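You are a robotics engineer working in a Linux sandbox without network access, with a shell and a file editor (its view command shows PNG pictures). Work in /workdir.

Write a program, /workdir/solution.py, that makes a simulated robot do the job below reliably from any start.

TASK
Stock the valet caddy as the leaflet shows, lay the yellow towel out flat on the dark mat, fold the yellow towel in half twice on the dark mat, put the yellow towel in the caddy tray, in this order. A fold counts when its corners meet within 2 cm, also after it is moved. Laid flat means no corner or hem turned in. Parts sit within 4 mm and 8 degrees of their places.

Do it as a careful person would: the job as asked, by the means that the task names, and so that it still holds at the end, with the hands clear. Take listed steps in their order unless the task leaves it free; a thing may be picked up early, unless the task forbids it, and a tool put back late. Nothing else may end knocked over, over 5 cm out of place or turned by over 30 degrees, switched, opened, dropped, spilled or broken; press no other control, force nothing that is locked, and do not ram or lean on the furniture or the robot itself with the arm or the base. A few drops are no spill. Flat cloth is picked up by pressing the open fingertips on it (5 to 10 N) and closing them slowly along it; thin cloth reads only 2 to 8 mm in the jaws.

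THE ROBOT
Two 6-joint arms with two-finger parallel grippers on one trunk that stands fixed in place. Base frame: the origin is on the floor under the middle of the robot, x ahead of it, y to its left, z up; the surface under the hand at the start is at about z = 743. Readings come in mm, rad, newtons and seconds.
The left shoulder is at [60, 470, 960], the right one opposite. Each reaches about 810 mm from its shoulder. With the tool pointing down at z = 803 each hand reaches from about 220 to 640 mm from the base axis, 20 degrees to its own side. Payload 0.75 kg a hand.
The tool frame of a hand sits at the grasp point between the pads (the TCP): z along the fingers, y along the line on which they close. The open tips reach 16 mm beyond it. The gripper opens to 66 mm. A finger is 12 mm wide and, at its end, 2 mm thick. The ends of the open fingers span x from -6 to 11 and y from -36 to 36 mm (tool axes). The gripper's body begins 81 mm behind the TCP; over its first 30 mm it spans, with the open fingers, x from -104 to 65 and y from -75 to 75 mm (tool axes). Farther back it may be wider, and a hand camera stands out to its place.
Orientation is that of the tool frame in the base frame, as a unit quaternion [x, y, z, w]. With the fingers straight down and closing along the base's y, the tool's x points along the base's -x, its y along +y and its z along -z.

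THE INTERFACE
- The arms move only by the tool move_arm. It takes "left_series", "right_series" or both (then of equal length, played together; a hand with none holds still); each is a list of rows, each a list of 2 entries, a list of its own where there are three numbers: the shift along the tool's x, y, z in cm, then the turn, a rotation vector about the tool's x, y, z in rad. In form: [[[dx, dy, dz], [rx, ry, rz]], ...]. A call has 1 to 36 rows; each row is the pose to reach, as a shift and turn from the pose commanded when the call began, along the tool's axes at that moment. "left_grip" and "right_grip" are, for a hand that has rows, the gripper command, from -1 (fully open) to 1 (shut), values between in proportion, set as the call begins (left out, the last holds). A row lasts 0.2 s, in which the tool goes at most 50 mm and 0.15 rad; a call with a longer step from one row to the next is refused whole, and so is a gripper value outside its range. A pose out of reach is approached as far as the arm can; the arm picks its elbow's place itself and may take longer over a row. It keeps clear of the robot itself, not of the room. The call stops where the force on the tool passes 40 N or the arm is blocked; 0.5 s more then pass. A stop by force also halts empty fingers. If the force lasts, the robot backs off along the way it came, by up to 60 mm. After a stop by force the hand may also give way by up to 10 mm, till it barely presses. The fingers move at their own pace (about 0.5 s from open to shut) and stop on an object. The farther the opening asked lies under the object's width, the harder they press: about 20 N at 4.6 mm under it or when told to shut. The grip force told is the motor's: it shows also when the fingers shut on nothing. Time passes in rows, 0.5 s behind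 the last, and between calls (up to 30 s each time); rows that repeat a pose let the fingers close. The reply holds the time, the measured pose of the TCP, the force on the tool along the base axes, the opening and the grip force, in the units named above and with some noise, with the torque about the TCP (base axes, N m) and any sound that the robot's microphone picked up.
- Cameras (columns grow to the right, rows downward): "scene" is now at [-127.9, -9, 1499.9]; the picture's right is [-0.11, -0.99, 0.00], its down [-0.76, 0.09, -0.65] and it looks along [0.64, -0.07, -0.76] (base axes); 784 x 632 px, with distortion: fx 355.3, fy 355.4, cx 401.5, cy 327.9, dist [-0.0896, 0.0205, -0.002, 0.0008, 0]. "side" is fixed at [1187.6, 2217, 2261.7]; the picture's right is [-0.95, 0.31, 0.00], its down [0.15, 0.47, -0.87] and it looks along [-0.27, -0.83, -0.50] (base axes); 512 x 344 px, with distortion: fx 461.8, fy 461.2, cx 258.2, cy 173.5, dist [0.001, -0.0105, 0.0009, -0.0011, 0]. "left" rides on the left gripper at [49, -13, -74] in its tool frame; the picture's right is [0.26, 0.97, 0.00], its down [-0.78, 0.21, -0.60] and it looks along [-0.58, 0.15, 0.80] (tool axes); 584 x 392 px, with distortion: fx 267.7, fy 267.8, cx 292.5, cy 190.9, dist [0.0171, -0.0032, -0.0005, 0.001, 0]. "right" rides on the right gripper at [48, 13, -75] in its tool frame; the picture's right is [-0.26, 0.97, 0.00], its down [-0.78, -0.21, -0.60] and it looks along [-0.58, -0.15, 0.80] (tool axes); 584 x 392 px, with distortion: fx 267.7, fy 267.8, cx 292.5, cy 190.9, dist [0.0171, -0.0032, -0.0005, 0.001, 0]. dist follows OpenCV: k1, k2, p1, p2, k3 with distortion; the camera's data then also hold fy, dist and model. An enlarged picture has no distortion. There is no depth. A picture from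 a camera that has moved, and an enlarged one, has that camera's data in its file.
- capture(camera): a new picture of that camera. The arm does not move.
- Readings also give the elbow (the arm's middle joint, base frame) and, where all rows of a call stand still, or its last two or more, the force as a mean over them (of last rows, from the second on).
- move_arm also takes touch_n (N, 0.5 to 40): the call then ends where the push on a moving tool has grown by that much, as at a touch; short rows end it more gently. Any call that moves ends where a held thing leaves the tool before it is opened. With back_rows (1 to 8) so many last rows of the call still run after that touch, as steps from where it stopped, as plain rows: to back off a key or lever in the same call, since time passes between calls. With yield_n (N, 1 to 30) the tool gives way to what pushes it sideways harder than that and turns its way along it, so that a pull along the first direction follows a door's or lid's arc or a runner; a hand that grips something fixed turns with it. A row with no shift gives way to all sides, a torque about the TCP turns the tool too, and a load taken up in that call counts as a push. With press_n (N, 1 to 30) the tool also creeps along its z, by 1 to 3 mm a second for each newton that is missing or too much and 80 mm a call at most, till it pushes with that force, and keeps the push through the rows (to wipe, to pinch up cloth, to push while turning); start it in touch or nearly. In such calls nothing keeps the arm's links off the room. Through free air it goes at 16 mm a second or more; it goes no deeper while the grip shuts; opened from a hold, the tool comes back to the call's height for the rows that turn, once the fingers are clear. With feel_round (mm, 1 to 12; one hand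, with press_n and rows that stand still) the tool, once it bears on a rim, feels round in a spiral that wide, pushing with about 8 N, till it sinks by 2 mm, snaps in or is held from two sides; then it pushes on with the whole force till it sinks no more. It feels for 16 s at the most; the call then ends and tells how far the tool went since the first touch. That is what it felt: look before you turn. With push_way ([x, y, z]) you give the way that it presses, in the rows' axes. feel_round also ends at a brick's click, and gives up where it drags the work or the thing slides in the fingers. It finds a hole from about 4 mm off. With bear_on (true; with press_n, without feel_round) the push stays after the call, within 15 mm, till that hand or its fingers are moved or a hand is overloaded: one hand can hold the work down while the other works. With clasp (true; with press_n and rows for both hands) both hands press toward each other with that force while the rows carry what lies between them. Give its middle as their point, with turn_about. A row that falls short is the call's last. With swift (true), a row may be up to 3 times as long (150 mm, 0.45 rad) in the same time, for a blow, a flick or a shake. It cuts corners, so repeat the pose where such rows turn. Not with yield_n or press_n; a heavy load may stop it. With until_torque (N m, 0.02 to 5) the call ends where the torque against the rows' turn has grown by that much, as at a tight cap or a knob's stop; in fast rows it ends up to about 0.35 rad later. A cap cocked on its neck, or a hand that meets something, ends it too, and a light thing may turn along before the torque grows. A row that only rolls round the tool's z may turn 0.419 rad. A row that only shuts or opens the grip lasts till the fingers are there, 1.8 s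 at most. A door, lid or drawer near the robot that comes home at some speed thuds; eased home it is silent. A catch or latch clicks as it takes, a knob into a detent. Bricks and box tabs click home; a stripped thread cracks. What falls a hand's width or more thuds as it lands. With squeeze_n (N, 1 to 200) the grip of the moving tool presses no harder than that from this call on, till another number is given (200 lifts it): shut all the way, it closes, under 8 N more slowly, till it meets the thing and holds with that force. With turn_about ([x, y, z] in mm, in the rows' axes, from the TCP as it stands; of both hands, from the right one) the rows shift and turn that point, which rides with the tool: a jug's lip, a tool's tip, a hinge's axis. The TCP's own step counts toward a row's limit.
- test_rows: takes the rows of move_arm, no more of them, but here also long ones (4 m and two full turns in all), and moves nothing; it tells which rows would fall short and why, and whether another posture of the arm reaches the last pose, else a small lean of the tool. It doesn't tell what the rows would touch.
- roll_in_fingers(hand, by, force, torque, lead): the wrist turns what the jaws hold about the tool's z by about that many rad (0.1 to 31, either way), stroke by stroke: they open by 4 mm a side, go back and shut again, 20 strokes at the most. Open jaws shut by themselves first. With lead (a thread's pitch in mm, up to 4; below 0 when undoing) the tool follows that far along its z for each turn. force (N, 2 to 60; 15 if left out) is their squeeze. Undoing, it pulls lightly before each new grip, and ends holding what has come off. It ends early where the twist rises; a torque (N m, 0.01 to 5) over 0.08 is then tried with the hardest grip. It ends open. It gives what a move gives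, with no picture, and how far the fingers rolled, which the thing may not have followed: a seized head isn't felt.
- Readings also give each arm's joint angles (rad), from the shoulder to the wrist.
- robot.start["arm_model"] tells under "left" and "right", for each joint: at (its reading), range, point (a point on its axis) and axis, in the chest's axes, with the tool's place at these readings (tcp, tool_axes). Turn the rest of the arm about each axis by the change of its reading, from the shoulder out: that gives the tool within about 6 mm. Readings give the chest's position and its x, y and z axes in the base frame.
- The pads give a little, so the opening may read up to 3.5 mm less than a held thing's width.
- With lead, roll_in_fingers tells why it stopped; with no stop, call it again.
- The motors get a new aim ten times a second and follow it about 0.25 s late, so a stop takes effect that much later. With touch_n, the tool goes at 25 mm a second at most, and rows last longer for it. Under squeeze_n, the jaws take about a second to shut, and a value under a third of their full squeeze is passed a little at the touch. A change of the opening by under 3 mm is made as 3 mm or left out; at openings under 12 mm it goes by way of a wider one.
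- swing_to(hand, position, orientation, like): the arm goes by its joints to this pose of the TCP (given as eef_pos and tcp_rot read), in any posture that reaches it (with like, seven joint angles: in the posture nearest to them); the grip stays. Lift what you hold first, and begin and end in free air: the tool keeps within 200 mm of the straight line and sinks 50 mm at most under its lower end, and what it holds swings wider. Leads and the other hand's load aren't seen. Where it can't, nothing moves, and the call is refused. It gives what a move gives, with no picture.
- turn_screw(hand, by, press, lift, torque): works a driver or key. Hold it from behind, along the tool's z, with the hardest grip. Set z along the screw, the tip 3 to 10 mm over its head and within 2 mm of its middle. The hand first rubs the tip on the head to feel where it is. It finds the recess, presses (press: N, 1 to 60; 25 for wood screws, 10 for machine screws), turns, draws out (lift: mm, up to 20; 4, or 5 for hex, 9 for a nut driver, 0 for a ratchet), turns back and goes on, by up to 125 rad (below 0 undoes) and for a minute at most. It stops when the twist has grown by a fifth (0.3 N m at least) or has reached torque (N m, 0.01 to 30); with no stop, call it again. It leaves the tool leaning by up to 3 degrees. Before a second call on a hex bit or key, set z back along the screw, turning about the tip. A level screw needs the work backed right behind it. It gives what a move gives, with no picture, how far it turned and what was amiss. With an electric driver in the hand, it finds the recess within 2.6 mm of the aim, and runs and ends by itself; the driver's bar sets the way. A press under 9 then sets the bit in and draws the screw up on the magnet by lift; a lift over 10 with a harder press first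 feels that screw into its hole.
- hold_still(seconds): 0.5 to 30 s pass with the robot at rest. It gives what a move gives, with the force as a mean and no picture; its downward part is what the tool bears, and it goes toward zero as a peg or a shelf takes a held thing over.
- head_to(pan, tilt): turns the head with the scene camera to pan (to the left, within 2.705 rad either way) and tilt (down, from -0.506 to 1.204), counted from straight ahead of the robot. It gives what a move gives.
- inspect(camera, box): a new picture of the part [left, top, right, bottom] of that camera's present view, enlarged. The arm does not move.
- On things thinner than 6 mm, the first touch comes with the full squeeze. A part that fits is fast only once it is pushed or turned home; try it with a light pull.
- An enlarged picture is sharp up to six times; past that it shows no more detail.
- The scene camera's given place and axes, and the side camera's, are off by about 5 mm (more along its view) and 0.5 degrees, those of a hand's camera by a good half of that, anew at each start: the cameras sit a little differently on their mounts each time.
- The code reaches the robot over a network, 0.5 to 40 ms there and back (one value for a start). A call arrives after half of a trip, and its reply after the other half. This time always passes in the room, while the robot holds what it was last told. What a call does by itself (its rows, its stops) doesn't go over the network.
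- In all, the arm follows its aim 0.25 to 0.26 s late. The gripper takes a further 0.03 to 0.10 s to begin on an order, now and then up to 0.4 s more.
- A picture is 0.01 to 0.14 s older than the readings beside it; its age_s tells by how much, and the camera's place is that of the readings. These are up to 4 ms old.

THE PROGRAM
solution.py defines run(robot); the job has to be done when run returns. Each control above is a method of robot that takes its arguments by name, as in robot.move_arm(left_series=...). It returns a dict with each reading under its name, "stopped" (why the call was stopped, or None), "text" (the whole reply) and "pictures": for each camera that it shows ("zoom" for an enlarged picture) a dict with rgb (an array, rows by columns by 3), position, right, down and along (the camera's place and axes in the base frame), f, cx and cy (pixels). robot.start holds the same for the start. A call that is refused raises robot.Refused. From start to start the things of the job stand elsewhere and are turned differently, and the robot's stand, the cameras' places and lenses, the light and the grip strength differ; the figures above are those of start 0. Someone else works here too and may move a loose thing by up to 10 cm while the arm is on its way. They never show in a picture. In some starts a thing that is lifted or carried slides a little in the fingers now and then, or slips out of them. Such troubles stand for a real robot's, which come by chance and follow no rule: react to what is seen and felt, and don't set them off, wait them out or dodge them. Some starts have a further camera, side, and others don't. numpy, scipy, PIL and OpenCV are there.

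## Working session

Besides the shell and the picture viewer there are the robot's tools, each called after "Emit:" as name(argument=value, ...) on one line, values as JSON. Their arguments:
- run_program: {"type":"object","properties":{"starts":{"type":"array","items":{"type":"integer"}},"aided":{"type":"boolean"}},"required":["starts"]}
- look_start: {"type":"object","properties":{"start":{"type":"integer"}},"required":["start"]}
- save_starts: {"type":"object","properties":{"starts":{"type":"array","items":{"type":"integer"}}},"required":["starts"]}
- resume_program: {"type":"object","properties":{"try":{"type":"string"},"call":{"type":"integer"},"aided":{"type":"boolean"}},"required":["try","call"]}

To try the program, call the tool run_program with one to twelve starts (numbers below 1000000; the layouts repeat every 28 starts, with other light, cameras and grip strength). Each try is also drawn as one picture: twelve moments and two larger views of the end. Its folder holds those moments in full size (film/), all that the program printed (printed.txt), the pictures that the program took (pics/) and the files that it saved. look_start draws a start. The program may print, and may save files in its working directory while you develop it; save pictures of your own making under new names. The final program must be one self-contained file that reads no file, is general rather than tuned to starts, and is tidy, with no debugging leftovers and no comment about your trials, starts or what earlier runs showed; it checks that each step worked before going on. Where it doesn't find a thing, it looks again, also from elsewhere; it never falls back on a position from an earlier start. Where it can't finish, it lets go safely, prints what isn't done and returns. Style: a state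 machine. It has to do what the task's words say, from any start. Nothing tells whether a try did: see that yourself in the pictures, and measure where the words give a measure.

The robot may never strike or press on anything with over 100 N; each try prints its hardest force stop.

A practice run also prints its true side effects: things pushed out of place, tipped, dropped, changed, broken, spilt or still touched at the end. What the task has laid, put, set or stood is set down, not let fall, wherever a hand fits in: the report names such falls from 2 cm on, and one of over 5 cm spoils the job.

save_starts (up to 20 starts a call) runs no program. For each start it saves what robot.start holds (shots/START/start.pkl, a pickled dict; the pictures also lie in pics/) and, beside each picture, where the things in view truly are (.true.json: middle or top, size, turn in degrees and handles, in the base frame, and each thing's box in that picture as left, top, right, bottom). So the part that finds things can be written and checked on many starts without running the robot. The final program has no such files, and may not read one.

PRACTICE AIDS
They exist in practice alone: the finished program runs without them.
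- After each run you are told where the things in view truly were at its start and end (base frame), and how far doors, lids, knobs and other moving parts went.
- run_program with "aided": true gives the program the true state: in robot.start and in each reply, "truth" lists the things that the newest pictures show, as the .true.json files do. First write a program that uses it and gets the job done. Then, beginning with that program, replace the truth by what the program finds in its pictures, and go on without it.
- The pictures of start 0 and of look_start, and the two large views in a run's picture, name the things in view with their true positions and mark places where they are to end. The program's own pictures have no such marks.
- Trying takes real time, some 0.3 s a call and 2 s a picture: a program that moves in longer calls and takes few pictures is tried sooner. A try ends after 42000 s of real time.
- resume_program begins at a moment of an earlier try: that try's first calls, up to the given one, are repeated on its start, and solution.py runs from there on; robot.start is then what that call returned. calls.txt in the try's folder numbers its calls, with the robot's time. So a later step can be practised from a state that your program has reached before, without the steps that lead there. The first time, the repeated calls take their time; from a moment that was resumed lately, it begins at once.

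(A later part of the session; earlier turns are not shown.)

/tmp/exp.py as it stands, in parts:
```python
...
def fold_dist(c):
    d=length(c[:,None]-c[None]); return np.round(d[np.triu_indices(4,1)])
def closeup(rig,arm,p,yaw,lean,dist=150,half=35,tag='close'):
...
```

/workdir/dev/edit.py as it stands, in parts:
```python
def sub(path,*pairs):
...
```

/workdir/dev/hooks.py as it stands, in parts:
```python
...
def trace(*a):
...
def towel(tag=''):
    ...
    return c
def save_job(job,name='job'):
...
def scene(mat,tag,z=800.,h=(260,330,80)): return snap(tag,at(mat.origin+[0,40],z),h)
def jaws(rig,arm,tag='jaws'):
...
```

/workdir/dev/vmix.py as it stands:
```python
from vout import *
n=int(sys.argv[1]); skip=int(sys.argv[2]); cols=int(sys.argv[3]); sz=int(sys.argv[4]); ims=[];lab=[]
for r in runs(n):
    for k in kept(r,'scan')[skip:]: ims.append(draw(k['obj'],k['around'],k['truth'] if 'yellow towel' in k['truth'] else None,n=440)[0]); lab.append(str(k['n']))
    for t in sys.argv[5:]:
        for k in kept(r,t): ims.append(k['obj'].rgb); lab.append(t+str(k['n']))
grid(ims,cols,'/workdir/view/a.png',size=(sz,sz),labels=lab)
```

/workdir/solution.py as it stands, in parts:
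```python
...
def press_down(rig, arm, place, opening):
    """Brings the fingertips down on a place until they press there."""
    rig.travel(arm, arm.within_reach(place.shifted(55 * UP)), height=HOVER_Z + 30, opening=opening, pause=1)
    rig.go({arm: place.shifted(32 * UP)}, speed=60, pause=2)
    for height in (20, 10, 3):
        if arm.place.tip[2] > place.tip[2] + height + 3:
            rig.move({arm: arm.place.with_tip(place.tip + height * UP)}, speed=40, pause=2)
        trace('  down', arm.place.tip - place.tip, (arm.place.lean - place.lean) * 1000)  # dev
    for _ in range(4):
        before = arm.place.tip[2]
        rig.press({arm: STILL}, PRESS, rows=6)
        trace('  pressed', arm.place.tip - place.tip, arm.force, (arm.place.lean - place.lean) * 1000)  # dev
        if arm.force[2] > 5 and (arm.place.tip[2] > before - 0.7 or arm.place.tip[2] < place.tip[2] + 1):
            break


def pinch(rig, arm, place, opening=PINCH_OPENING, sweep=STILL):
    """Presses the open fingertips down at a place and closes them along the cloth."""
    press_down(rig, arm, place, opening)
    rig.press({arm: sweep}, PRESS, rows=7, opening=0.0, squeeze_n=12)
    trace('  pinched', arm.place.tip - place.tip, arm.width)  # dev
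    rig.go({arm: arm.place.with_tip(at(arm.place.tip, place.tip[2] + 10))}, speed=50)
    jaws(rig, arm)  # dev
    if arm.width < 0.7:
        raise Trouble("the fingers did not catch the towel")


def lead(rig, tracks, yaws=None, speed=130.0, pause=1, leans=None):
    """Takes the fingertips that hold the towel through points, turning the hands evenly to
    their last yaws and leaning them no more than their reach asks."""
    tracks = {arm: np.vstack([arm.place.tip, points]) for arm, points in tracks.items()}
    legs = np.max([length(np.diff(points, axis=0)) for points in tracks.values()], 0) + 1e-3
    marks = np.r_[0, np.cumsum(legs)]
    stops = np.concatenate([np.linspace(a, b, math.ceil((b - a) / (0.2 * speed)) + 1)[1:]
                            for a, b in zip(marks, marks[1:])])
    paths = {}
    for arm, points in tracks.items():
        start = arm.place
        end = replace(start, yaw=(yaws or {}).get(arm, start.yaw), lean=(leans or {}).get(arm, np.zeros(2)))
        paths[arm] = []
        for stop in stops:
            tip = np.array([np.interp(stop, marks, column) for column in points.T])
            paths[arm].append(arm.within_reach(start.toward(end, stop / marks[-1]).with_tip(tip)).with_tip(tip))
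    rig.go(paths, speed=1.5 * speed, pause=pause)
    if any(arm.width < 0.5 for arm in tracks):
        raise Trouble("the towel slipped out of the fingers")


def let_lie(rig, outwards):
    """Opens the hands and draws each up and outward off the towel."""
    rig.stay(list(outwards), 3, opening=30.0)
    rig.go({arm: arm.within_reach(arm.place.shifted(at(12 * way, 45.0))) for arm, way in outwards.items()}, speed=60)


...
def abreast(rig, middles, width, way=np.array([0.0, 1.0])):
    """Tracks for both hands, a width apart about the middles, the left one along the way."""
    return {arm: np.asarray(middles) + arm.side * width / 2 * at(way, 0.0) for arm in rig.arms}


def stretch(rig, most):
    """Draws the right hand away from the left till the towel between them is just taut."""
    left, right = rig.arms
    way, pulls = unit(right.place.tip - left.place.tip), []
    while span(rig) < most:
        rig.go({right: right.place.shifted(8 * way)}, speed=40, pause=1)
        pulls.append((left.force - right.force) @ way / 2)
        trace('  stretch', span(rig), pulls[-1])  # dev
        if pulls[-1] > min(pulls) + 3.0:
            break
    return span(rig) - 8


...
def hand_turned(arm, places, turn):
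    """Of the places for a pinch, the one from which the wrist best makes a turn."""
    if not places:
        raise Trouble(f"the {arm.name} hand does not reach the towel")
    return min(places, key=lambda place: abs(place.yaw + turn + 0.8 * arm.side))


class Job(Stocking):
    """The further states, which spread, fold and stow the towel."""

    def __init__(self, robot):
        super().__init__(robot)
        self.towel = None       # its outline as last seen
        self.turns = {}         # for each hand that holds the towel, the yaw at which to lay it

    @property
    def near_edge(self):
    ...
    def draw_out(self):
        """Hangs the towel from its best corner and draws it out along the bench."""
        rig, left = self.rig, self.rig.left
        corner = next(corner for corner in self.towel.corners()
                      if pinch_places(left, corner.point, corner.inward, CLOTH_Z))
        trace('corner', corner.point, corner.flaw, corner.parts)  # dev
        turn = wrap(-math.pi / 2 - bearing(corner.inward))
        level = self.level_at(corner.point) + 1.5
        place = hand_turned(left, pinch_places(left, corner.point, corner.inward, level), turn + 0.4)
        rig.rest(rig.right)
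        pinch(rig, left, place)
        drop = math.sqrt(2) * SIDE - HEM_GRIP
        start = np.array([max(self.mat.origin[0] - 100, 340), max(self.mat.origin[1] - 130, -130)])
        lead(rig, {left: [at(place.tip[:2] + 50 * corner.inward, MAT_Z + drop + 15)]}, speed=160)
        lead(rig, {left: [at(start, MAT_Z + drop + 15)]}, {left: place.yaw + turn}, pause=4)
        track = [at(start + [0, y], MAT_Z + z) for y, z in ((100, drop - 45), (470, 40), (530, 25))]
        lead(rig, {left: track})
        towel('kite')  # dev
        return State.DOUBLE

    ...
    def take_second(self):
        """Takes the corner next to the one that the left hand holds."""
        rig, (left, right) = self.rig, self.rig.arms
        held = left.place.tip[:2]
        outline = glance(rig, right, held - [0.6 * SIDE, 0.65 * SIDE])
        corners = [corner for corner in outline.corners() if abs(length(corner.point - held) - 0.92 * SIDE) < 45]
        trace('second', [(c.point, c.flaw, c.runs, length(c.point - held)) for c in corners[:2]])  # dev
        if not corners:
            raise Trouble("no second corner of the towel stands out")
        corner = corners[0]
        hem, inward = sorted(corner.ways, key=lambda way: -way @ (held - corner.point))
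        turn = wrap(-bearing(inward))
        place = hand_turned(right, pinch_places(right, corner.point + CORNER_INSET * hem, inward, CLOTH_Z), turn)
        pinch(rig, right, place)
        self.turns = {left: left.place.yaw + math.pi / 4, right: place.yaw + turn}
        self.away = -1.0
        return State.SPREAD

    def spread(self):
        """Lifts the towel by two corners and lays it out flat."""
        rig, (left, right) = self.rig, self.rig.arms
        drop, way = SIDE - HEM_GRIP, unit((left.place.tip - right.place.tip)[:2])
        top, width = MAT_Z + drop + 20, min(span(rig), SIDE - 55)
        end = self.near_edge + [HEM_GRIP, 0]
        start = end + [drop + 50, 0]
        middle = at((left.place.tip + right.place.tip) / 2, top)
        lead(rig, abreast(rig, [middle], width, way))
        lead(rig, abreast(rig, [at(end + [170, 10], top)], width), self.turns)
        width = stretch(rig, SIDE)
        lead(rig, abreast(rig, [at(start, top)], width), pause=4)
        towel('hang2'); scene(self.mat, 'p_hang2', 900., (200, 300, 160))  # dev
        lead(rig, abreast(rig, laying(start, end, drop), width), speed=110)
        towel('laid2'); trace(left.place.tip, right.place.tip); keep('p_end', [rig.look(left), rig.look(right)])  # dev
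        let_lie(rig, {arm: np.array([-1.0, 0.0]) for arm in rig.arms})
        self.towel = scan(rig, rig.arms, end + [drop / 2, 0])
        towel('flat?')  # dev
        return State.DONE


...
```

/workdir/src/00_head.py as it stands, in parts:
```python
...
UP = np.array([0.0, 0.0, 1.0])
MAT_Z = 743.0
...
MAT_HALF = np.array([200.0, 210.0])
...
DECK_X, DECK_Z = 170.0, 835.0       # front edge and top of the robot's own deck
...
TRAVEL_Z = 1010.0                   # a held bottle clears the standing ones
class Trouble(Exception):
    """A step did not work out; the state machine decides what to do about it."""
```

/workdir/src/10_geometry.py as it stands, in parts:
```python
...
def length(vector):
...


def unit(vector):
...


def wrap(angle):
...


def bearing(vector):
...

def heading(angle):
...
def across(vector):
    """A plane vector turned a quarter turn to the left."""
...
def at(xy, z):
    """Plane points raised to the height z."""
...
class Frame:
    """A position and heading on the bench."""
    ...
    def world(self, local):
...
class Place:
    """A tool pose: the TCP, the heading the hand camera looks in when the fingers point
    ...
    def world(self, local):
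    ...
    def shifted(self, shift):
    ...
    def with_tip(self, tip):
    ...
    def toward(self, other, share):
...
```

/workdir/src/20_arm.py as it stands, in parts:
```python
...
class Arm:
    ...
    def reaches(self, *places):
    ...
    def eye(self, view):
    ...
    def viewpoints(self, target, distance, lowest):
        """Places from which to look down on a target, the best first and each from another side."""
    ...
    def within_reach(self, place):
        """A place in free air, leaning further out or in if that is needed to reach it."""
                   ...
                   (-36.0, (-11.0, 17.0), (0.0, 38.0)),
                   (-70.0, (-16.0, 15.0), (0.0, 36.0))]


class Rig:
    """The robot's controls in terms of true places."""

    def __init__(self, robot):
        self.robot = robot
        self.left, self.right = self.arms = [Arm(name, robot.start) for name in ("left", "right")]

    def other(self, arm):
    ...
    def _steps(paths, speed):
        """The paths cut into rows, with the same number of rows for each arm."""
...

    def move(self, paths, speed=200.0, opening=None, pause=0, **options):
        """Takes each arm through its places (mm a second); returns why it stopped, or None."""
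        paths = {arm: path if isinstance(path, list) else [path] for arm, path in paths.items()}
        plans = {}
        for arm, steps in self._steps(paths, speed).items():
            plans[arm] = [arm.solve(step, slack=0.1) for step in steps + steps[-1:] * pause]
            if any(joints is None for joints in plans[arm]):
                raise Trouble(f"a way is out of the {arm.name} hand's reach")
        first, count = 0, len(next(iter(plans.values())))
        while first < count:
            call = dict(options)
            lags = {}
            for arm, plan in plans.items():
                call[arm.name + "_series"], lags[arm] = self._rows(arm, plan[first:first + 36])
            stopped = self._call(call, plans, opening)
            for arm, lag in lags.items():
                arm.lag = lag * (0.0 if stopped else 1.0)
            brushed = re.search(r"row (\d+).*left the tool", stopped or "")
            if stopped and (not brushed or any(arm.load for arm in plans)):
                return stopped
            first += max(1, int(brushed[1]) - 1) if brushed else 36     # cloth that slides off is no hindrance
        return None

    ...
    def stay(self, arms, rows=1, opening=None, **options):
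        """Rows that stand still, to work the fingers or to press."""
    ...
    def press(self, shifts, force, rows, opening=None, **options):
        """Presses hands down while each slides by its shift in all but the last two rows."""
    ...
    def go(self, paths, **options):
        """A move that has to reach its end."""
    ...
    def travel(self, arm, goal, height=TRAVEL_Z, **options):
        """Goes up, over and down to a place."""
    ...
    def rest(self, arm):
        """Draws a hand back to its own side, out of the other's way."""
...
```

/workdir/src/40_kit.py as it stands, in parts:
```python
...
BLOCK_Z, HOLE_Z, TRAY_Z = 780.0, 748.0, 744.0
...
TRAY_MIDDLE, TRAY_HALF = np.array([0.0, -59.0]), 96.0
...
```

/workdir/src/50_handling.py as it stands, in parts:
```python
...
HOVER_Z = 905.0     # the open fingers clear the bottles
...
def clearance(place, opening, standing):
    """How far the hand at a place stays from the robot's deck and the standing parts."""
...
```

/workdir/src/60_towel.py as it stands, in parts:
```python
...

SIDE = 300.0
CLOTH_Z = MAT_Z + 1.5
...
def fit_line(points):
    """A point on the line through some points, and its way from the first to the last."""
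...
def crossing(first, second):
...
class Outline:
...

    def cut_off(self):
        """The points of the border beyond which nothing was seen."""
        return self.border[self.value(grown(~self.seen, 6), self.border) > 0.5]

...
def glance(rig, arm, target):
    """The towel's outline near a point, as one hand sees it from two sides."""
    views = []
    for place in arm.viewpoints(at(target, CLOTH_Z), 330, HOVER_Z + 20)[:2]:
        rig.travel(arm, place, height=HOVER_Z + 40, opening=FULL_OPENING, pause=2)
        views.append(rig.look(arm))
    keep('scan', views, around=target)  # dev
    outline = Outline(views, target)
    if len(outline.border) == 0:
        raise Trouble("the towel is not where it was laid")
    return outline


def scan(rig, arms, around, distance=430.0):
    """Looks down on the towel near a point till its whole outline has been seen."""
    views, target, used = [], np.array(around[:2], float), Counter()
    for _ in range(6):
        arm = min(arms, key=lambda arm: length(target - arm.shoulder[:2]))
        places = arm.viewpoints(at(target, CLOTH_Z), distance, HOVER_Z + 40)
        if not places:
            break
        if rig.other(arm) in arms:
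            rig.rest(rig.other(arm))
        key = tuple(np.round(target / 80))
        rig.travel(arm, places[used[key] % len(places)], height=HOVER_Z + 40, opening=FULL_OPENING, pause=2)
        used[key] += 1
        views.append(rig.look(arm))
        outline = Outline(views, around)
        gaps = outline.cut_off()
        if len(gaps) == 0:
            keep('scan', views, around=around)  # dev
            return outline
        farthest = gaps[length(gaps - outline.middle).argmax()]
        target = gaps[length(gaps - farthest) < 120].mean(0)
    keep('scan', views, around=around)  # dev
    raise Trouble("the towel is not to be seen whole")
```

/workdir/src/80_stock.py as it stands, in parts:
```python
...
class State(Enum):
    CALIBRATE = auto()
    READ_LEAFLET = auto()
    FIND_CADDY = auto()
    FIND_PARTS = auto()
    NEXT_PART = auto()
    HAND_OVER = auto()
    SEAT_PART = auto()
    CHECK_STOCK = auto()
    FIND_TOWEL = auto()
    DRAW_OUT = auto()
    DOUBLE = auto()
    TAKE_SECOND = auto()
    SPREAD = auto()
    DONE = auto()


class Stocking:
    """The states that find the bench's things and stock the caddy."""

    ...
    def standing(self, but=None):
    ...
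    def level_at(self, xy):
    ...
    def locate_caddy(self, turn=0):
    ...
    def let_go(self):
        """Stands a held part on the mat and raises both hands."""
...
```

View /workdir/view/a.png

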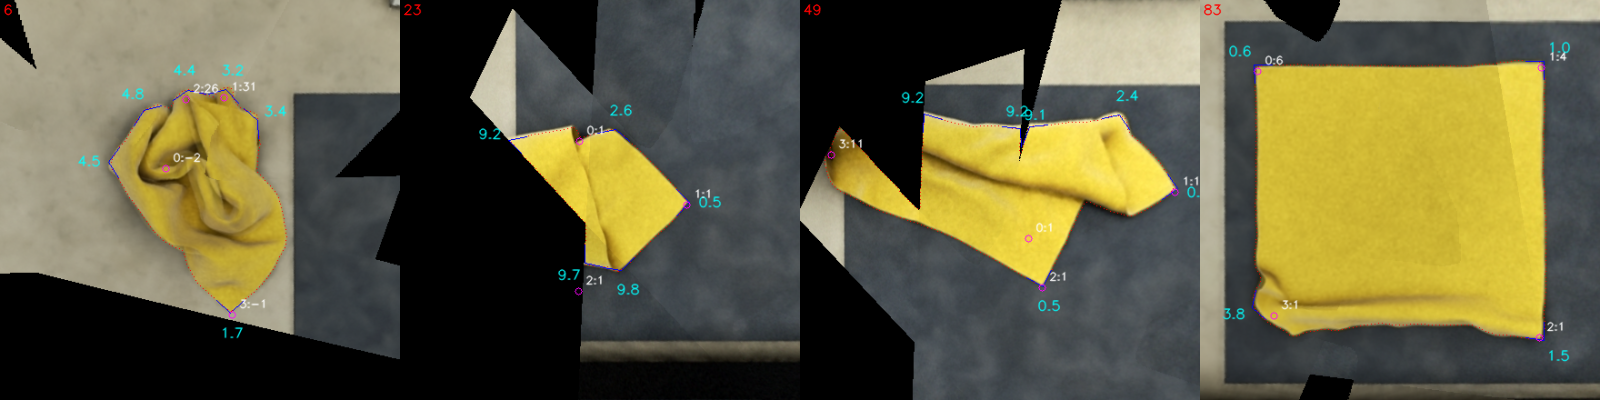

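```bash
cd /workdir/dev && python3 vmix.py 31 0 4 400 jaws p_hang; grep -n "HOVER_Z =" ../src/*.py; cat mock.py | cut -c1-220
```

```text
../src/50_handling.py:3:HOVER_Z = 905.0     # the open fingers clear the bottles
"""kinematic dry run: reach and exceptions only"""
from lib import *
import lib
S0=start(0) if callable(start) else None
class MockRig(Rig):
    def __init__(s):
        super().__init__(FakeRobot(S0)); s.polys=[]; s.log=[]; s.maxlean=0; s.moves=0; s.taut=1e9
        for a in s.arms: a.width=66.
        s.pic={a:S0['pictures'][a.name] for a in s.arms}; s.eyes={a:a.eye(View(s.pic[a])) for a in s.arms}
    def move(s,paths,speed=200.,opening=None,pause=0,**o):
        paths={a:p if isinstance(p,list) else [p] for a,p in paths.items()}
        for a,steps in s._steps(paths,speed).items():
            pl=[a.solve(q,slack=0.1) for q in steps]
            if any(j is None for j in pl): raise Trouble(f'way out of {a.name} reach {[np.round(q.point) for q,j in zip(steps,pl) if j is None][0]}')
            a.joints=pl[-1]; a.told_point,a.told_axes,_=a.forward(a.joints)
            if opening is not None: a.width=max(opening,2.5)
            s.maxlean=max(s.maxlean,*[length(q.lean) for q in steps])
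        s.moves+=1; pull=max(0,span(s)-s.taut)*0.6; w=unit(s.right.place.tip-s.left.place.tip); s.left.force=pull*w; s.right.force=-pull*w
    def stay(s,arms,rows=1,opening=None,**o):
        for a in arms:
            if opening is not None: a.width=max(opening,2.5)
            if 'press_n' in o: a.force=np.array([0,0,9.])
    def wait(s,t): pass
    def allows(s,a,p): return True
    def look(s,a):
        v=View(s.pic[a]); v.origin,v.axes=a.camera(a.joints,s.eyes[a],a.offsets,a.mount); v.rgb=np.full_like(v.rgb,70)
        for P in s.polys:
            P=np.array(P,float); Q=np.vstack([np.linspace(p,q,20) for p,q in zip(P,np.roll(P,-1,0))])
            cv2.fillPoly(v.rgb,[(v.project(at(Q,CLOTH_Z)).clip(-3000,3000)*8).astype(np.int32)],(220,190,40),cv2.LINE_AA,3)
        return v.behind([a.place.world(o) for o in a.finger_outlines()])
for n in ('towel','scene','save_job','report'): setattr(lib,n,lambda *a,**k:None)
def make(mat):
    job=Job.__new__(Job); job.rig=MockRig(); job.mat=Frame(np.array(mat,float),0.); job.towel=None; job.turns={}; job.failures=Counter(); job.seated=[]; job.feet={}
    job.caddy=Frame(job.mat.origin+[0,-410.],0.); return job
MATS=[(385,-10),(385,40),(435,-110),(435,40),(485,-110),(485,-160)]
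```

View /workdir/view/a.png

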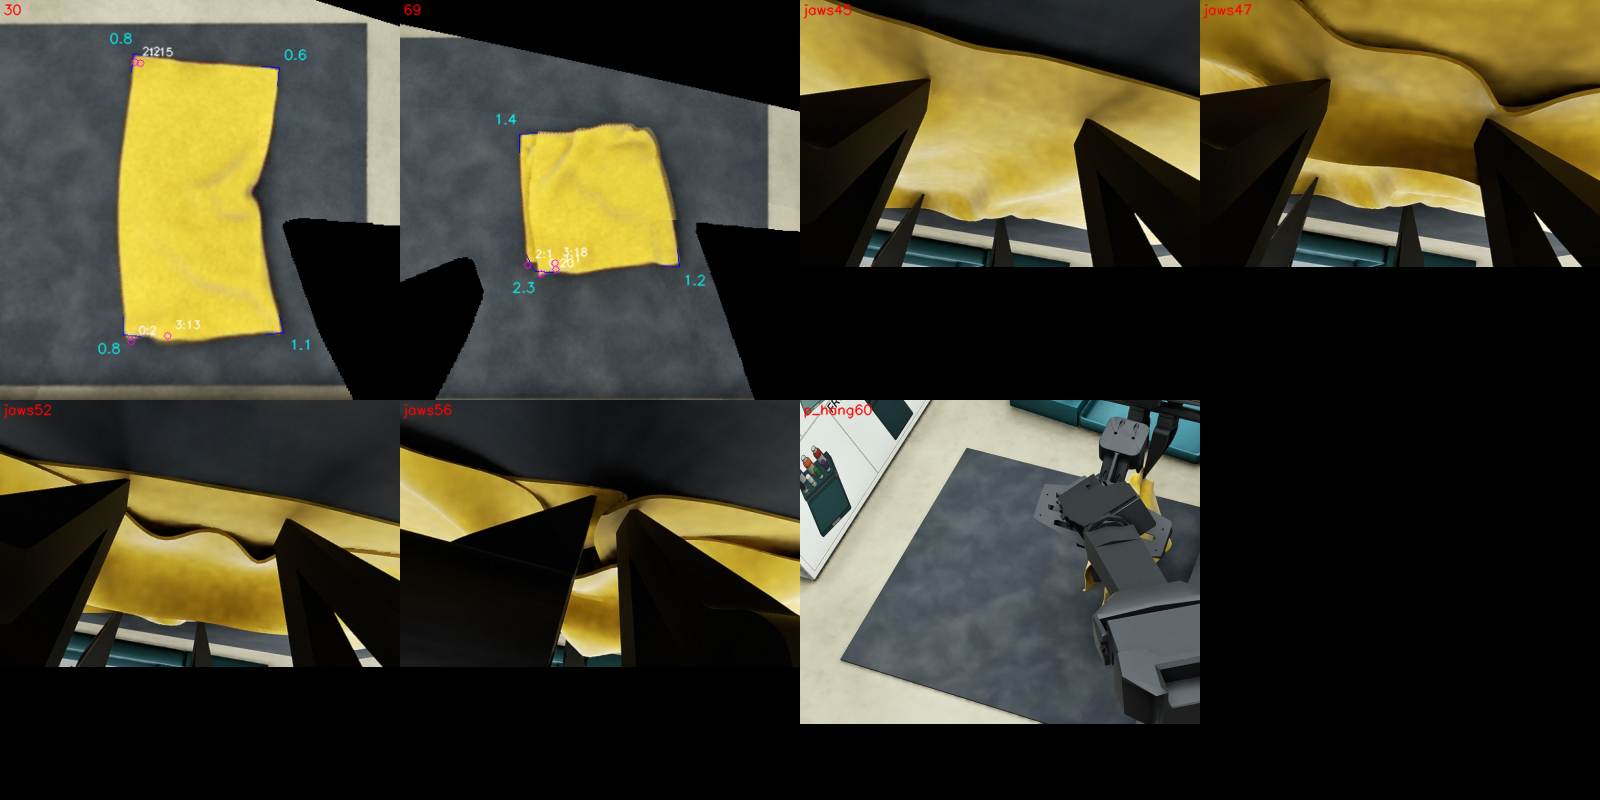

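```bash
cd /workdir && cat dev/edit.py && sed -n 1,60p src/50_handling.py | cut -c1-150
```

```text
def sub(path,*pairs):
    s=open(path).read()
    for a,b in pairs:
        assert s.count(a)==1,(path,a,s.count(a))
        s=s.replace(a,b)
    open(path,'w').write(s)
def between(path,first,last,text):
    s=open(path).read(); a=s.index(first); b=s.index(last,a) if last else len(s)
    open(path,'w').write(s[:a]+text+s[b:])
# ---------------------------------------------------------------- handling the parts

HOVER_Z = 905.0     # the open fingers clear the bottles


def hand_points(opening):
    """Points on the fingers, the camera and the gripper's body, in the tool's axes."""
    points = []
    for (z0, xs0, ys0), (z1, xs1, ys1) in zip(FINGER_SECTIONS, FINGER_SECTIONS[1:]):
        for share in np.linspace(0, 1, 5):
            xs, ys = (np.add(a, share * np.subtract(b, a)) for a, b in ((xs0, xs1), (ys0, ys1)))
            points += [[x, side * (opening / 2 + y), z0 + share * (z1 - z0)] for side in (1, -1)
                       for x in np.linspace(*xs, 3) for y in np.linspace(*ys, 3)]
    points += [[x, y, -62] for x in (35, 55, 75) for y in (-35, 0, 35)]
    points += [[x, y, -81] for x in np.linspace(-104, 65, 9) for y in np.linspace(-75, 75, 7)]
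    return np.array(points)


def clearance(place, opening, standing):
    """How far the hand at a place stays from the robot's deck and the standing parts."""
    points = place.world(hand_points(opening))
    gaps = [np.maximum(points[:, 0] - DECK_X, points[:, 2] - DECK_Z) - 10]
    for shape, foot in standing:
        apart, above = length(points[:, :2] - foot[:2]), points[:, 2] - foot[2]
        gaps += [np.maximum(apart - shape.radius, above - shape.height + shape.cap),
                 np.maximum(apart - shape.top_radius, above - shape.height)]
    return np.min(gaps)


@dataclass
class Load:
    """How an upright part sits in the fingers: its foot in the tool's axes, and how far the
    tool leans along its heading."""
    part: Part
    foot: np.ndarray
    pitch: float

    @classmethod
    def planned(cls, part, pitch):
        return cls(part, part.shape.grip * np.array([math.sin(pitch), 0.0, math.cos(pitch)]), pitch)

    @property
    def shape(self):
        return self.part.shape

    @property
    def axis(self):
        return -np.array([math.sin(self.pitch), 0.0, math.cos(self.pitch)])

    @property
    def opening(self):
        return 2 * self.shape.radius + 11

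    def place(self, foot, yaw):
        """The tool's place with the part upright on this foot."""
        place = Place(np.zeros(3), yaw, self.pitch * heading(yaw))
        return place.shifted(foot - place.world(self.foot))


def ranked_grips(arm, loads, foot, standing):
```

```bash
cd /workdir && cp -r src /tmp/src_old && cat > /tmp/e.py <<'E'
import sys; sys.path.insert(0,'/workdir/dev')
from edit import *
sub('/workdir/src/20_arm.py',
('''                   (-70.0, (-16.0, 15.0), (0.0, 36.0))]
''','''                   (-70.0, (-16.0, 15.0), (0.0, 36.0))]
BODY = np.array([[-104.0, -75.0, -170.0], [65.0, 75.0, -81.0]])     # the gripper's body, in the tool's axes
BODY_POINTS = np.array(list(itertools.product(*np.linspace(*BODY, 7).T)))


def hands_apart(first, second):
    """The gap between the bodies of two hands at their places."""
    points = np.vstack([a.local(b.world(BODY_POINTS)) for a, b in ((first, second), (second, first))])
    return float(length(np.maximum(BODY[0] - points, points - BODY[1]).clip(0)).min())
'''),
('''        plans = {}
        for arm, steps in self._steps(paths, speed).items():
''','''        plans, ways = {}, self._steps(paths, speed)
        self._keep_apart(ways)
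        for arm, steps in ways.items():
'''),
('''    def move(self, paths,''','''    def _keep_apart(self, ways):
        now = {arm: arm.place for arm in self.arms}
        least = min(5.0, hands_apart(*now.values()) - 2)
        for places in zip(*ways.values()):
            if hands_apart(*{**now, **dict(zip(ways, places))}.values()) < least:
                raise Trouble("the hands would meet")

    def move(self, paths,'''))
sub('/workdir/dev/mock.py',("        for a,steps in s._steps(paths,speed).items():","        s._keep_apart(s._steps(paths,speed))\n        for a,steps in s._steps(paths,speed).items():"))
sub('/workdir/src/60_towel.py',('SIDE = 300.0','SIDE = 314.0'),
('''    def cut_off(self):''','''    def box(self):
        """The least rectangle around the outline: its frame, turned least, and its size."""
        middle, size, degrees = cv2.minAreaRect(self.border.astype(np.float32))
        quarters = round(degrees / 90)
        return Frame(np.array(middle), math.radians(degrees - 90 * quarters)), np.roll(size, quarters)

    def quad(self):
        """Where the lines of its four edges meet: far left, near left, near right, far right."""
        frame, size = self.box()
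        local, lines = frame.local(self.border) / (size / 2), []
        for axis, sign in ((0, 1), (1, 1), (0, -1), (1, -1)):
            edge = (sign * local[:, axis] > 0.6) & (np.abs(local[:, 1 - axis]) < 0.6)
            if edge.sum() < 20:
                raise Trouble("the towel has no four edges")
            lines.append(fit_line(self.border[edge][np.argsort(local[edge, 1 - axis])]))
        return np.array([crossing(lines[i], lines[(i + 1) % 4]) for i in range(4)])

    def dent(self):
        """How far the outline stays inside its least rectangle at the most."""
        frame, size = self.box()
        corners = frame.world(size / 2 * np.array([[1, 1], [-1, 1], [-1, -1], [1, -1]]))
        rim = np.linspace(corners, np.roll(corners, 1, 0), 30).reshape(-1, 1, 2)
        return float(length(rim - self.border).min(1).max())

    def cut_off(self):'''),
('''    for place in arm.viewpoints(at(target, CLOTH_Z), 330, HOVER_Z + 20)[:2]:
''','''    places = arm.viewpoints(at(target, CLOTH_Z), 330, HOVER_Z + 20)
    for place in [place for place in places if hands_apart(place, rig.other(arm).place) > 40][:2]:
'''))
sub('/workdir/src/80_stock.py',('''    TAKE_SECOND = auto()
    SPREAD = auto()
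''','''    TAKE_SECOND = auto()
    TAKE_CORNERS = auto()
    SPREAD = auto()
    FOLD_ONCE = auto()
    FOLD_AGAIN = auto()
    STOW = auto()
'''))
E
python3 /tmp/e.py
cat > src/70_cloth.py <<'E'
# ---------------------------------------------------------------- handling the towel

PINCH_OPENING = 44.0
FLAP = 16.0             # the cloth that a pinch leaves beyond its outer fingertip
HEM_INSET = 15.0        # and beside it
PRESS = 6.0             # newtons
STILL = np.zeros(2)
AHEAD, LEFTWARD = np.eye(2)


def pinch_place(arm, middle, way, level, yaw, tilt=0.0):
    """The place, with a yaw near the one given, at which the fingertips close along a way on
    a point; the hand leans along its heading by the tilt, or more. None if out of reach."""
    tip = at(middle, level)
    azimuth = arm.azimuth(tip)
    yaws = azimuth + wrap(bearing(way) + np.array([0.5, -0.5]) * math.pi - azimuth)
    for turned_to in sorted(yaws, key=lambda other: abs(other - yaw)):
        outward = np.sign(math.cos(turned_to - azimuth))
        for lean in tilt + outward * np.arange(0.0, 0.86, 0.05):
            place = Place(tip, turned_to, lean * heading(turned_to)).with_tip(tip)
            if arm.reaches(place, place.shifted(at(6 * heading(azimuth), 25.0))):
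                return place
    return None


def beside_corner(point, inward, along_hem):
    """The middle of a pinch near a corner, which has both fingertips on the cloth."""
    return point + (FLAP + PINCH_OPENING / 2) * inward + HEM_INSET * along_hem


def land(rig, arm):
    """Presses the fingertips down until they sink no more."""
    for _ in range(4):
        before = arm.place.tip[2]
        rig.press({arm: STILL}, PRESS, rows=6)
        trace('  pressed', arm.place.tip, arm.force)  # dev
        if arm.force[2] > 5 and (arm.place.tip[2] > before - 0.7 or arm.place.tip[2] < CLOTH_Z + 1):
            return


def press_down(rig, arm, place, opening):
    """Brings the fingertips down on a place until they press there."""
    if place is None:
        raise Trouble(f"the {arm.name} hand does not reach the towel")
    rig.travel(arm, arm.within_reach(place.shifted(55 * UP)), height=HOVER_Z, opening=opening, pause=1)
    rig.go({arm: place.shifted(32 * UP)}, speed=60, pause=2)
    for height in (20, 10, 3):
        if arm.place.tip[2] > place.tip[2] + height + 3:
            rig.move({arm: arm.place.with_tip(place.tip + height * UP)}, speed=40, pause=2)
        trace('  down', arm.place.tip - place.tip, (arm.place.lean - place.lean) * 1000)  # dev
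    land(rig, arm)


def close_on(rig, arm, sweep=STILL):
    """Closes the pressing fingertips along the cloth and eases off."""
    rig.press({arm: sweep}, PRESS, rows=7, opening=0.0, squeeze_n=12)
    trace('  pinched', arm.place.tip, arm.width)  # dev
    rig.go({arm: arm.place.shifted(10 * UP)}, speed=50)
    jaws(rig, arm)  # dev
    if arm.width < 0.7:
        raise Trouble("the fingers did not catch the towel")


def pinch(rig, arm, place):
    press_down(rig, arm, place, PINCH_OPENING)
    close_on(rig, arm)


def lead(rig, tracks, yaws=None, leans=None, speed=130.0, pause=1):
    """Takes the fingertips that hold the towel through points, turning the hands evenly to
    their last yaws and leans, and leaning them further only where their reach asks it."""
    tracks = {arm: np.vstack([arm.place.tip, points]) for arm, points in tracks.items()}
    legs = np.max([length(np.diff(points, axis=0)) for points in tracks.values()], 0) + 1e-3
    marks = np.r_[0, np.cumsum(legs)]
    stops = np.concatenate([np.linspace(a, b, math.ceil((b - a) / (0.2 * speed)) + 1)[1:]
                            for a, b in zip(marks, marks[1:])])
    paths = {}
    for arm, points in tracks.items():
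        start = arm.place
        end = replace(start, yaw=(yaws or {}).get(arm, start.yaw), lean=(leans or {}).get(arm, STILL))
        paths[arm] = []
        for stop in stops:
            tip = np.array([np.interp(stop, marks, column) for column in points.T])
            paths[arm].append(arm.within_reach(start.toward(end, stop / marks[-1]).with_tip(tip)).with_tip(tip))
    rig.go(paths, speed=1.5 * speed, pause=pause)
    if any(arm.width < 0.5 for arm in tracks):
        raise Trouble("the towel slipped out of the fingers")


def unpinch(rig, outwards):
    """Lands the pinches, which hang low over the bench, backward so that their flaps trail
    outward; then opens the pressing fingers, which draws the pinched loops flat again."""
    paths = {}
    for arm, way in outwards.items():
        here = arm.place
        spot = here.tip[:2] - FLAP * way
        place = pinch_place(arm, spot, across(heading(here.yaw)), CLOTH_Z + 6, here.yaw)
        paths[arm] = place if place and abs(place.yaw - here.yaw) < 1 else here.with_tip(at(spot, CLOTH_Z + 6))
    rig.go(paths, speed=50, pause=1)
    for arm in outwards:
        land(rig, arm)
        jaws(rig, arm)  # dev
    rig.press({arm: PINCH_OPENING * way for arm, way in outwards.items()}, PRESS, rows=9, opening=PINCH_OPENING + 10)
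    for arm in outwards: jaws(rig, arm)  # dev
    rig.go({arm: arm.within_reach(arm.place.shifted(50 * UP)) for arm in outwards}, speed=70)


def let_lie(rig, outwards):
    """Opens the hands and draws each up and outward off the towel."""
    rig.stay(list(outwards), 3, opening=30.0)
    rig.go({arm: arm.within_reach(arm.place.shifted(at(20 * way, 45.0))) for arm, way in outwards.items()}, speed=60)


def span(rig):
    return float(length(rig.left.place.tip - rig.right.place.tip))


def between_hands(rig):
    return (rig.left.place.tip[:2] + rig.right.place.tip[:2]) / 2


def abreast(rig, middles, width, way=LEFTWARD):
    """Tracks for both hands, a width apart about the middles, the left one along the way."""
    return {arm: np.asarray(middles) + arm.side * width / 2 * at(way, 0.0) for arm in rig.arms}


def stretch(rig, most):
    """Draws the right hand away from the left till the towel between them is just taut."""
    left, right = rig.arms
    way, pulls = unit(right.place.tip - left.place.tip), []
    while span(rig) < most:
        rig.go({right: right.within_reach(right.place.shifted(8 * way))}, speed=40, pause=1)
        pulls.append((left.force - right.force) @ way / 2)
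        trace('  stretch', span(rig), pulls[-1])  # dev
        if pulls[-1] > min(pulls) + 3.0:
            break
    return span(rig) - 6


def laying(end, way, drop, slide, last_height):
    """The track along a way on which cloth that hangs by the drop below the fingertips is drawn
    out flat, while its low edge trails by the slide."""
    curve = [(0.0, 0.0, 1.0), (0.0, 0.35, 1.0), (0.2, 0.7, 0.85), (0.5, 0.85, 0.68), (0.8, 0.9, 0.41),
             (0.94, 0.95, 0.21), (1.0, 1.0, 0.0)]
    track = np.array([at(end - ((1 - a) * drop + (1 - b) * slide) * way, MAT_Z + max(c * drop, last_height))
                      for a, b, c in curve])
    track[0, 2] += 35
    return track


E
cat > src/90_towel_job.py <<'E'
HEM_DROP = SIDE - FLAP - PINCH_OPENING      # of the towel that hangs from one hem
FOLD_INSET = 22.0                           # of the pinches that lift the towel by a fold
EASY_REACH = np.array([390.0, 0.0])         # both hands reach all of a towel that lies here


class Job(Stocking):
    """The further states, which spread, fold and stow the towel."""

    def __init__(self, robot):
        super().__init__(robot)
        self.towel = None       # its outline as last seen
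        self.pinches = {}       # for each hand, the place at which to take a corner
        self.turns = {}         # for each hand that holds a corner, the yaw at which to lay it
        self.inward = AHEAD     # the way in which the towel is to lie from the held hem

    @property
    def towel_spot(self):
        """The middle of the towel as it is to lie: on the mat and as much in reach as may be."""
        play = MAT_HALF - SIDE / 2 - 20
        return np.clip(EASY_REACH, self.mat.origin - play, self.mat.origin + play)

    def on_mat(self, outline):
        return bool(np.all(np.abs(self.mat.local(outline.border)) < MAT_HALF))

    def lies_flat(self, outline):
        frame, size = outline.box()
        trace('flat?', frame.origin, frame.yaw, size, 'area', outline.area / SIDE ** 2, 'dent', outline.dent(), [c.flaw for c in outline.corners()[:4]])  # dev
        return outline.area > 0.955 * SIDE ** 2 and outline.dent() < 12 and size.max() < SIDE + 20

    def find_towel(self):
        """Looks at the towel and decides what it needs next."""
        around = self.towel.middle if self.towel else self.mat.world([100.0, 370.0])
        self.towel = outline = scan(self.rig, self.rig.arms, around, 430 if self.towel else 330)
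        towel('scan')  # dev
        if len(outline.border) == 0:
            raise Trouble("the towel is not to be seen")
        flat = self.lies_flat(outline)
        if flat and self.on_mat(outline) and abs(outline.box()[0].yaw) < 0.35:
            return State.FOLD_ONCE
        sides = [AHEAD, -AHEAD] if flat or self.inward[0] < 0 else [-AHEAD, AHEAD]
        for self.inward in sides:
            if self.plan_corners():
                return State.TAKE_CORNERS
        return State.DRAW_OUT

    def plan_corners(self):
        """Looks for two neighbouring corners from which the towel lies about inward."""
        corners = [corner for corner in self.towel.corners() if corner.flaw < 2.5]
        for pair in itertools.permutations(corners, 2):
            hem = pair[0].point - pair[1].point
            if not (SIDE - 40 < length(hem) < SIDE + 20 and unit(hem)[1] > 0.7):
                continue
            for arm, corner in zip(self.rig.arms, pair):
                along, inward = sorted(corner.ways, key=lambda way: arm.side * way @ hem)
                turn = wrap(bearing(self.inward) - bearing(inward))
                middle = beside_corner(corner.point, inward, along)
                place = pinch_place(arm, middle, inward, self.level_at(middle) + 1.5, -arm.side * math.pi / 2 - turn)
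                self.pinches[arm] = place if abs(turn) < 1.0 else None
                self.turns[arm] = place and place.yaw + turn
            if all(self.pinches.values()):
                return True
        return False

    def take_corners(self):
        for arm in self.rig.arms:
            pinch(self.rig, arm, self.pinches[arm])
        return State.SPREAD

    def draw_out(self):
        """Hangs the towel from its best corner and draws it out along the bench."""
        rig, left = self.rig, self.rig.left
        for corner in self.towel.corners():
            along, inward = sorted(corner.ways, key=lambda way: way @ across(corner.inward))
            middle, turn = beside_corner(corner.point, inward, along), wrap(-math.pi / 4 - bearing(inward))
            place = pinch_place(left, middle, inward, self.level_at(middle) + 1.5, -0.7 * math.pi - turn)
            if place:
                break
        trace('corner', corner.point, corner.flaw, corner.parts, corner.runs, place.yaw, turn)  # dev
        rig.rest(rig.right)
        pinch(rig, left, place)
        drop = math.sqrt(2) * SIDE - PINCH_OPENING
        start = np.array([max(self.mat.origin[0] - 100, 340), max(self.mat.origin[1] - 130, -130)])
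        yaw = min(place.yaw + turn + 2 * math.pi * np.arange(-1, 2), key=lambda yaw: abs(yaw + 0.7))
        lead(rig, {left: [at(place.tip[:2] + 50 * corner.inward, MAT_Z + drop + 25)]}, speed=160)
        lead(rig, {left: [at(start, MAT_Z + drop + 25)]}, {left: yaw}, pause=4)
        lead(rig, {left: [at(start + [0, y], MAT_Z + z) for y, z in ((100, drop - 40), (470, 40), (540, 25))]})
        towel('kite')  # dev
        return State.DOUBLE

    def double(self):
        """Takes the towel's trailing corner with the other hand and lays the towel down
        doubled, so that a corner next to the first one stands out on top."""
        rig, (left, right) = self.rig, self.rig.arms
        held = left.place.tip[:2]
        outline = glance(rig, right, held - 1.15 * SIDE * LEFTWARD)
        tip = outline.border[length(outline.border - held).argmax()]
        near = outline.border[length(outline.border - tip) < 80]
        inward = unit(unit(near - tip).sum(0))
        middle = tip + 56 * inward - 13 * across(inward)
        trace('tip', tip, length(tip - held), inward, [(c.point, c.flaw, c.runs) for c in outline.corners()[:1]])  # dev
        pinch(rig, right, pinch_place(right, middle, inward, self.level_at(middle) + 1.5, 0.0))
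        drop, width = 0.72 * SIDE, span(rig) - 2
        track = laying(np.array([DECK_X + drop + 125, self.towel_spot[1] + 30]), AHEAD, drop, 70.0, 24.0)
        lifted = at(between_hands(rig) - 50 * LEFTWARD, track[0, 2])
        lead(rig, abreast(rig, [lifted, track[0] + [45, 10, 0]], width), {right: 0.0})
        width = stretch(rig, 360.0)
        lead(rig, abreast(rig, track[:1], width), pause=3)
        towel('hang1')  # dev
        lead(rig, abreast(rig, track[1:], width), speed=110)
        unpinch(rig, {right: -LEFTWARD})
        towel('triangle')  # dev
        return State.TAKE_SECOND

    def take_second(self):
        """Takes the corner next to the one that the left hand holds."""
        rig, (left, right) = self.rig, self.rig.arms
        held = left.place.tip[:2]
        outline = glance(rig, right, held - [0.65 * SIDE, 0.65 * SIDE])
        corners = [corner for corner in outline.corners() if 0.72 < length(corner.point - held) / SIDE < 1.06]
        trace('second', [(c.point, c.flaw, c.runs, length(c.point - held)) for c in corners[:2]])  # dev
        if not corners:
            raise Trouble("no second corner of the towel stands out")
        corner = corners[0]
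        along, inward = sorted(corner.ways, key=lambda way: -way @ (held - corner.point))
        middle, turn = beside_corner(corner.point, inward, along), -bearing(inward)
        place = pinch_place(right, middle, inward, self.level_at(middle) + 3, math.pi / 2 - turn)
        pinch(rig, right, place)
        self.turns = {left: left.place.yaw + math.pi / 4, right: place.yaw + turn}
        self.inward = AHEAD
        return State.SPREAD

    def spread(self):
        """Lifts the towel by two corners and lays it out flat."""
        rig = self.rig
        middle = self.towel_spot if self.inward[0] > 0 else EASY_REACH
        end = middle - (SIDE / 2 - FLAP - PINCH_OPENING + 6) * self.inward
        track = laying(end, -self.inward, HEM_DROP, 60.0, 22.0)
        top, width = track[0, 2], min(span(rig), SIDE - 2 * HEM_INSET - 20)
        way = unit((rig.left.place.tip - rig.right.place.tip)[:2])
        lead(rig, abreast(rig, [at(between_hands(rig) + 60 * self.inward, top)], width, way))
        lead(rig, abreast(rig, [at(middle, top)], width), self.turns)
        width = stretch(rig, SIDE - HEM_INSET)
        lead(rig, abreast(rig, track[:1], width), pause=4)
        towel('hang2')  # dev
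        lead(rig, abreast(rig, track[1:], width), speed=110)
        towel('laid2')  # dev
        unpinch(rig, {arm: -self.inward + 0.08 * arm.side * LEFTWARD for arm in rig.arms})
        self.towel = None  # dev
        self.towel = scan(rig, rig.arms, middle) if False else type('T', (), {'middle': middle})  # dev
        return State.FIND_TOWEL

    def fold_once(self):
        """Lifts the towel by the middles of its side hems, so that it hangs doubled, turns it a
        quarter and lays it down with the fold to the right."""
        rig, (left, right) = self.rig, self.rig.arms
        corners = self.towel.quad()
        trace('quad', corners)  # dev
        for arm, (far, near) in ((left, corners[[0, 1]]), (right, corners[[3, 2]])):
            hem = unit(far - near)
            middle = (far + near) / 2 + FOLD_BIAS * hem - arm.side * FOLD_INSET * across(hem)
            pinch(rig, arm, pinch_place(arm, middle, hem, CLOTH_Z, -arm.side * math.pi / 2))
        x = self.towel_spot[0]
        spot = np.array([x, np.clip(-20 - 0.9 * (x - EASY_REACH[0]), *(self.mat.origin[1] + [-105, 105]))])
        track = laying(spot - 65 * LEFTWARD, -LEFTWARD, SIDE / 2 - PINCH_OPENING / 2 + 5, 70.0, 7.0)
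        lead(rig, abreast(rig, [at(between_hands(rig), track[0, 2])], span(rig) - 2), speed=100)
        width = stretch(rig, SIDE - FOLD_INSET)
        middles = np.linspace(at(between_hands(rig), track[0, 2]), track[0], 7)[1:]
        ways = heading(np.linspace(math.pi / 2, math.pi, 7)[1:])
        lead(rig, abreast(rig, middles, width, ways), {arm: arm.place.yaw + math.pi / 2 for arm in rig.arms}, pause=4)
        towel('hangf1'); trace(span(rig), width)  # dev
        lead(rig, abreast(rig, track[1:], width, -AHEAD), leans={arm: 0.45 * LEFTWARD for arm in rig.arms}, speed=90)
        trace(span(rig), width)  # dev
        let_lie(rig, {arm: -LEFTWARD for arm in rig.arms})
        self.towel = scan(rig, rig.arms, spot)
        c = towel('fold1'); trace('box', *self.towel.box()[0].__dict__.values(), self.towel.box()[1], self.towel.dent(), fold_dist(c))  # dev
        return State.FOLD_AGAIN

    def fold_again(self):
        """Lifts the doubled towel by the middles of its long edges and lays it down again."""
        rig, (left, right) = self.rig, self.rig.arms
        corners = self.towel.quad()
        way = unit(corners[0] - corners[1] + corners[3] - corners[2])
        hems, fold, outward = corners[:2].mean(0), corners[2:].mean(0), across(way)
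        rig.rest(right)  # dev
        for p in (hems + 120 * way, hems - 120 * way, hems): closeup(rig, left, at(p, CLOTH_Z), -1.57, [0, -0.25], 150, 45, 'edge')  # dev
        press_down(rig, right, pinch_place(right, fold + 16 * outward, way, CLOTH_Z + 2, math.pi / 2, 0.7), PINCH_OPENING)
        if VARIANT(self) % 2:  # dev
            press_down(rig, left, pinch_place(left, hems - 14 * outward, outward, CLOTH_Z, 0.0), 40.0)  # dev
            close_on(rig, left, -20 * outward)  # dev
        else:  # dev
            press_down(rig, left, pinch_place(left, hems - 26 * outward, way, CLOTH_Z + 2, -math.pi / 2, 0.3), PINCH_OPENING)  # dev
            rig.press({left: -12 * outward}, PRESS, rows=6); jaws(rig, left)  # dev
            rig.go({left: left.place.shifted(14 * UP)}, speed=50)  # dev
            place = pinch_place(left, hems - 10 * outward, way, CLOTH_Z, -math.pi / 2, 0.3)  # dev
            for h in (12, 3): rig.move({left: left.place.with_tip(place.tip + h * UP)}, speed=40, pause=2)  # dev
            land(rig, left); jaws(rig, left); towel('peeled'); close_on(rig, left)  # dev
        close_on(rig, right)
        leans = {arm: arm.place.lean for arm in rig.arms}
        spot = np.array([max(self.mat.origin[0] - 80, 400), between_hands(rig)[1]])
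        track = laying(spot + 65 * AHEAD, AHEAD, SIDE / 2 - PINCH_OPENING / 2 + 5, 70.0, 9.0)
        width = span(rig)
        lead(rig, abreast(rig, [at(between_hands(rig), track[0, 2]), track[0]], width), leans=leans, speed=90, pause=3)
        towel('hangf2')  # dev
        lead(rig, abreast(rig, track[1:], width), leans={arm: lean - 0.3 * AHEAD for arm, lean in leans.items()}, speed=80)
        let_lie(rig, {arm: unit(AHEAD + arm.side * LEFTWARD) for arm in rig.arms})
        self.towel = scan(rig, rig.arms, spot, 330)
        c = towel('fold2'); trace('box', *self.towel.box()[0].__dict__.values(), self.towel.box()[1], self.towel.dent(), fold_dist(c))  # dev
        rig.rest(right); closeup(rig, left, at(self.towel.quad()[1], CLOTH_Z), -0.8, [0, 0], 150, 45, 'stack')  # dev
        return State.STOW

    def stow(self):
        """Takes the folded towel by its fold and draws it over the tray's wall into the tray."""
        rig, arm = self.rig, self.rig.right
        rig.rest(rig.left)
        self.locate_caddy()
        corners = self.towel.quad()
        inward = unit(corners[1] - corners[0] + corners[2] - corners[3])
        place = pinch_place(arm, corners[[0, 3]].mean(0) + 17 * inward, inward, CLOTH_Z + 3, math.pi / 2)
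        options = []
        for sign in (1, -1):
            way = sign * heading(self.caddy.yaw)
            end = self.caddy.world(TRAY_MIDDLE) + 55 * way
            for laps in (-1, 0, 1):
                yaw = place.yaw + wrap(bearing(-way) - bearing(inward)) + 2 * math.pi * laps
                last = Place(at(end, TRAY_Z + 30), yaw)
                if arm.reaches(last) and clearance(last, 30.0, self.standing()) > 0:
                    options.append((abs(yaw - arm.azimuth(end)), yaw, way, end))
        if not options:
            raise Trouble("the tray is out of reach")
        _, yaw, way, end = min(options, key=lambda option: option[0])
        press_down(rig, arm, place, 48.0)
        close_on(rig, arm, 24 * inward)
        drop = SIDE / 2 - 30
        track = laying(end, way, drop, 60.0, 14.0)
        track[:3, 2] += [30, 32, 20]
        lead(rig, {arm: [at(place.tip[:2] + 60 * inward, track[0, 2])]}, speed=90)
        towel('hang3'); scene(self.mat, 'p_hang3', 830., (150, 200, 100))  # dev
        lead(rig, {arm: [at(arm.place.tip, TRAVEL_Z + 20), at(track[0], TRAVEL_Z + 20)]}, {arm: yaw})
        lead(rig, {arm: track[:1]}, pause=3)
        lead(rig, {arm: track[1:]}, speed=70)
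        let_lie(rig, {arm: 0.3 * way})
        self.towel = scan(rig, [arm], self.caddy.world(TRAY_MIDDLE), 330)
        c = towel('tray'); trace('tray', self.caddy.local(c) - TRAY_MIDDLE, fold_dist(c))  # dev
        rig.rest(arm)
        return State.DONE


FOLD_BIAS = 0.0
def VARIANT(job): return int(abs(job.caddy.origin[0]) / 7)  # dev


def run_job(job, state):
    while state is not State.DONE:
        try:
            trace('==', state.name)  # dev
            if job.caddy: save_job(job)  # dev
            job.failures['n', state] += 1  # dev
            if job.failures['n', State.FIND_TOWEL] > 4: return  # dev
            state = getattr(job, state.name.lower())()
        except Trouble as trouble:
            trace('TROUBLE', trouble)  # dev
            print(state.name, str(trouble)[:60])
            job.failures[state] += 1
            if sum(v for k, v in job.failures.items() if isinstance(k, State)) > 5 or state.value > State.CHECK_STOCK.value:
                return
            job.let_go()
            if state in (State.HAND_OVER, State.SEAT_PART, State.CHECK_STOCK):
                state = State.FIND_CADDY


E
cat exp/full.py exp/tw.py; grep -n "sum(self.failures" src/*.py
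```

```text
def main(robot): run_job(Job(robot),State.CALIBRATE)
run=guarded(main)
def main(robot): run_job(resumed(robot,Job),State.FIND_TOWEL)
run=guarded(main)
src/80_stock.py:123:        rig, turn = self.rig, sum(self.failures.values())
```

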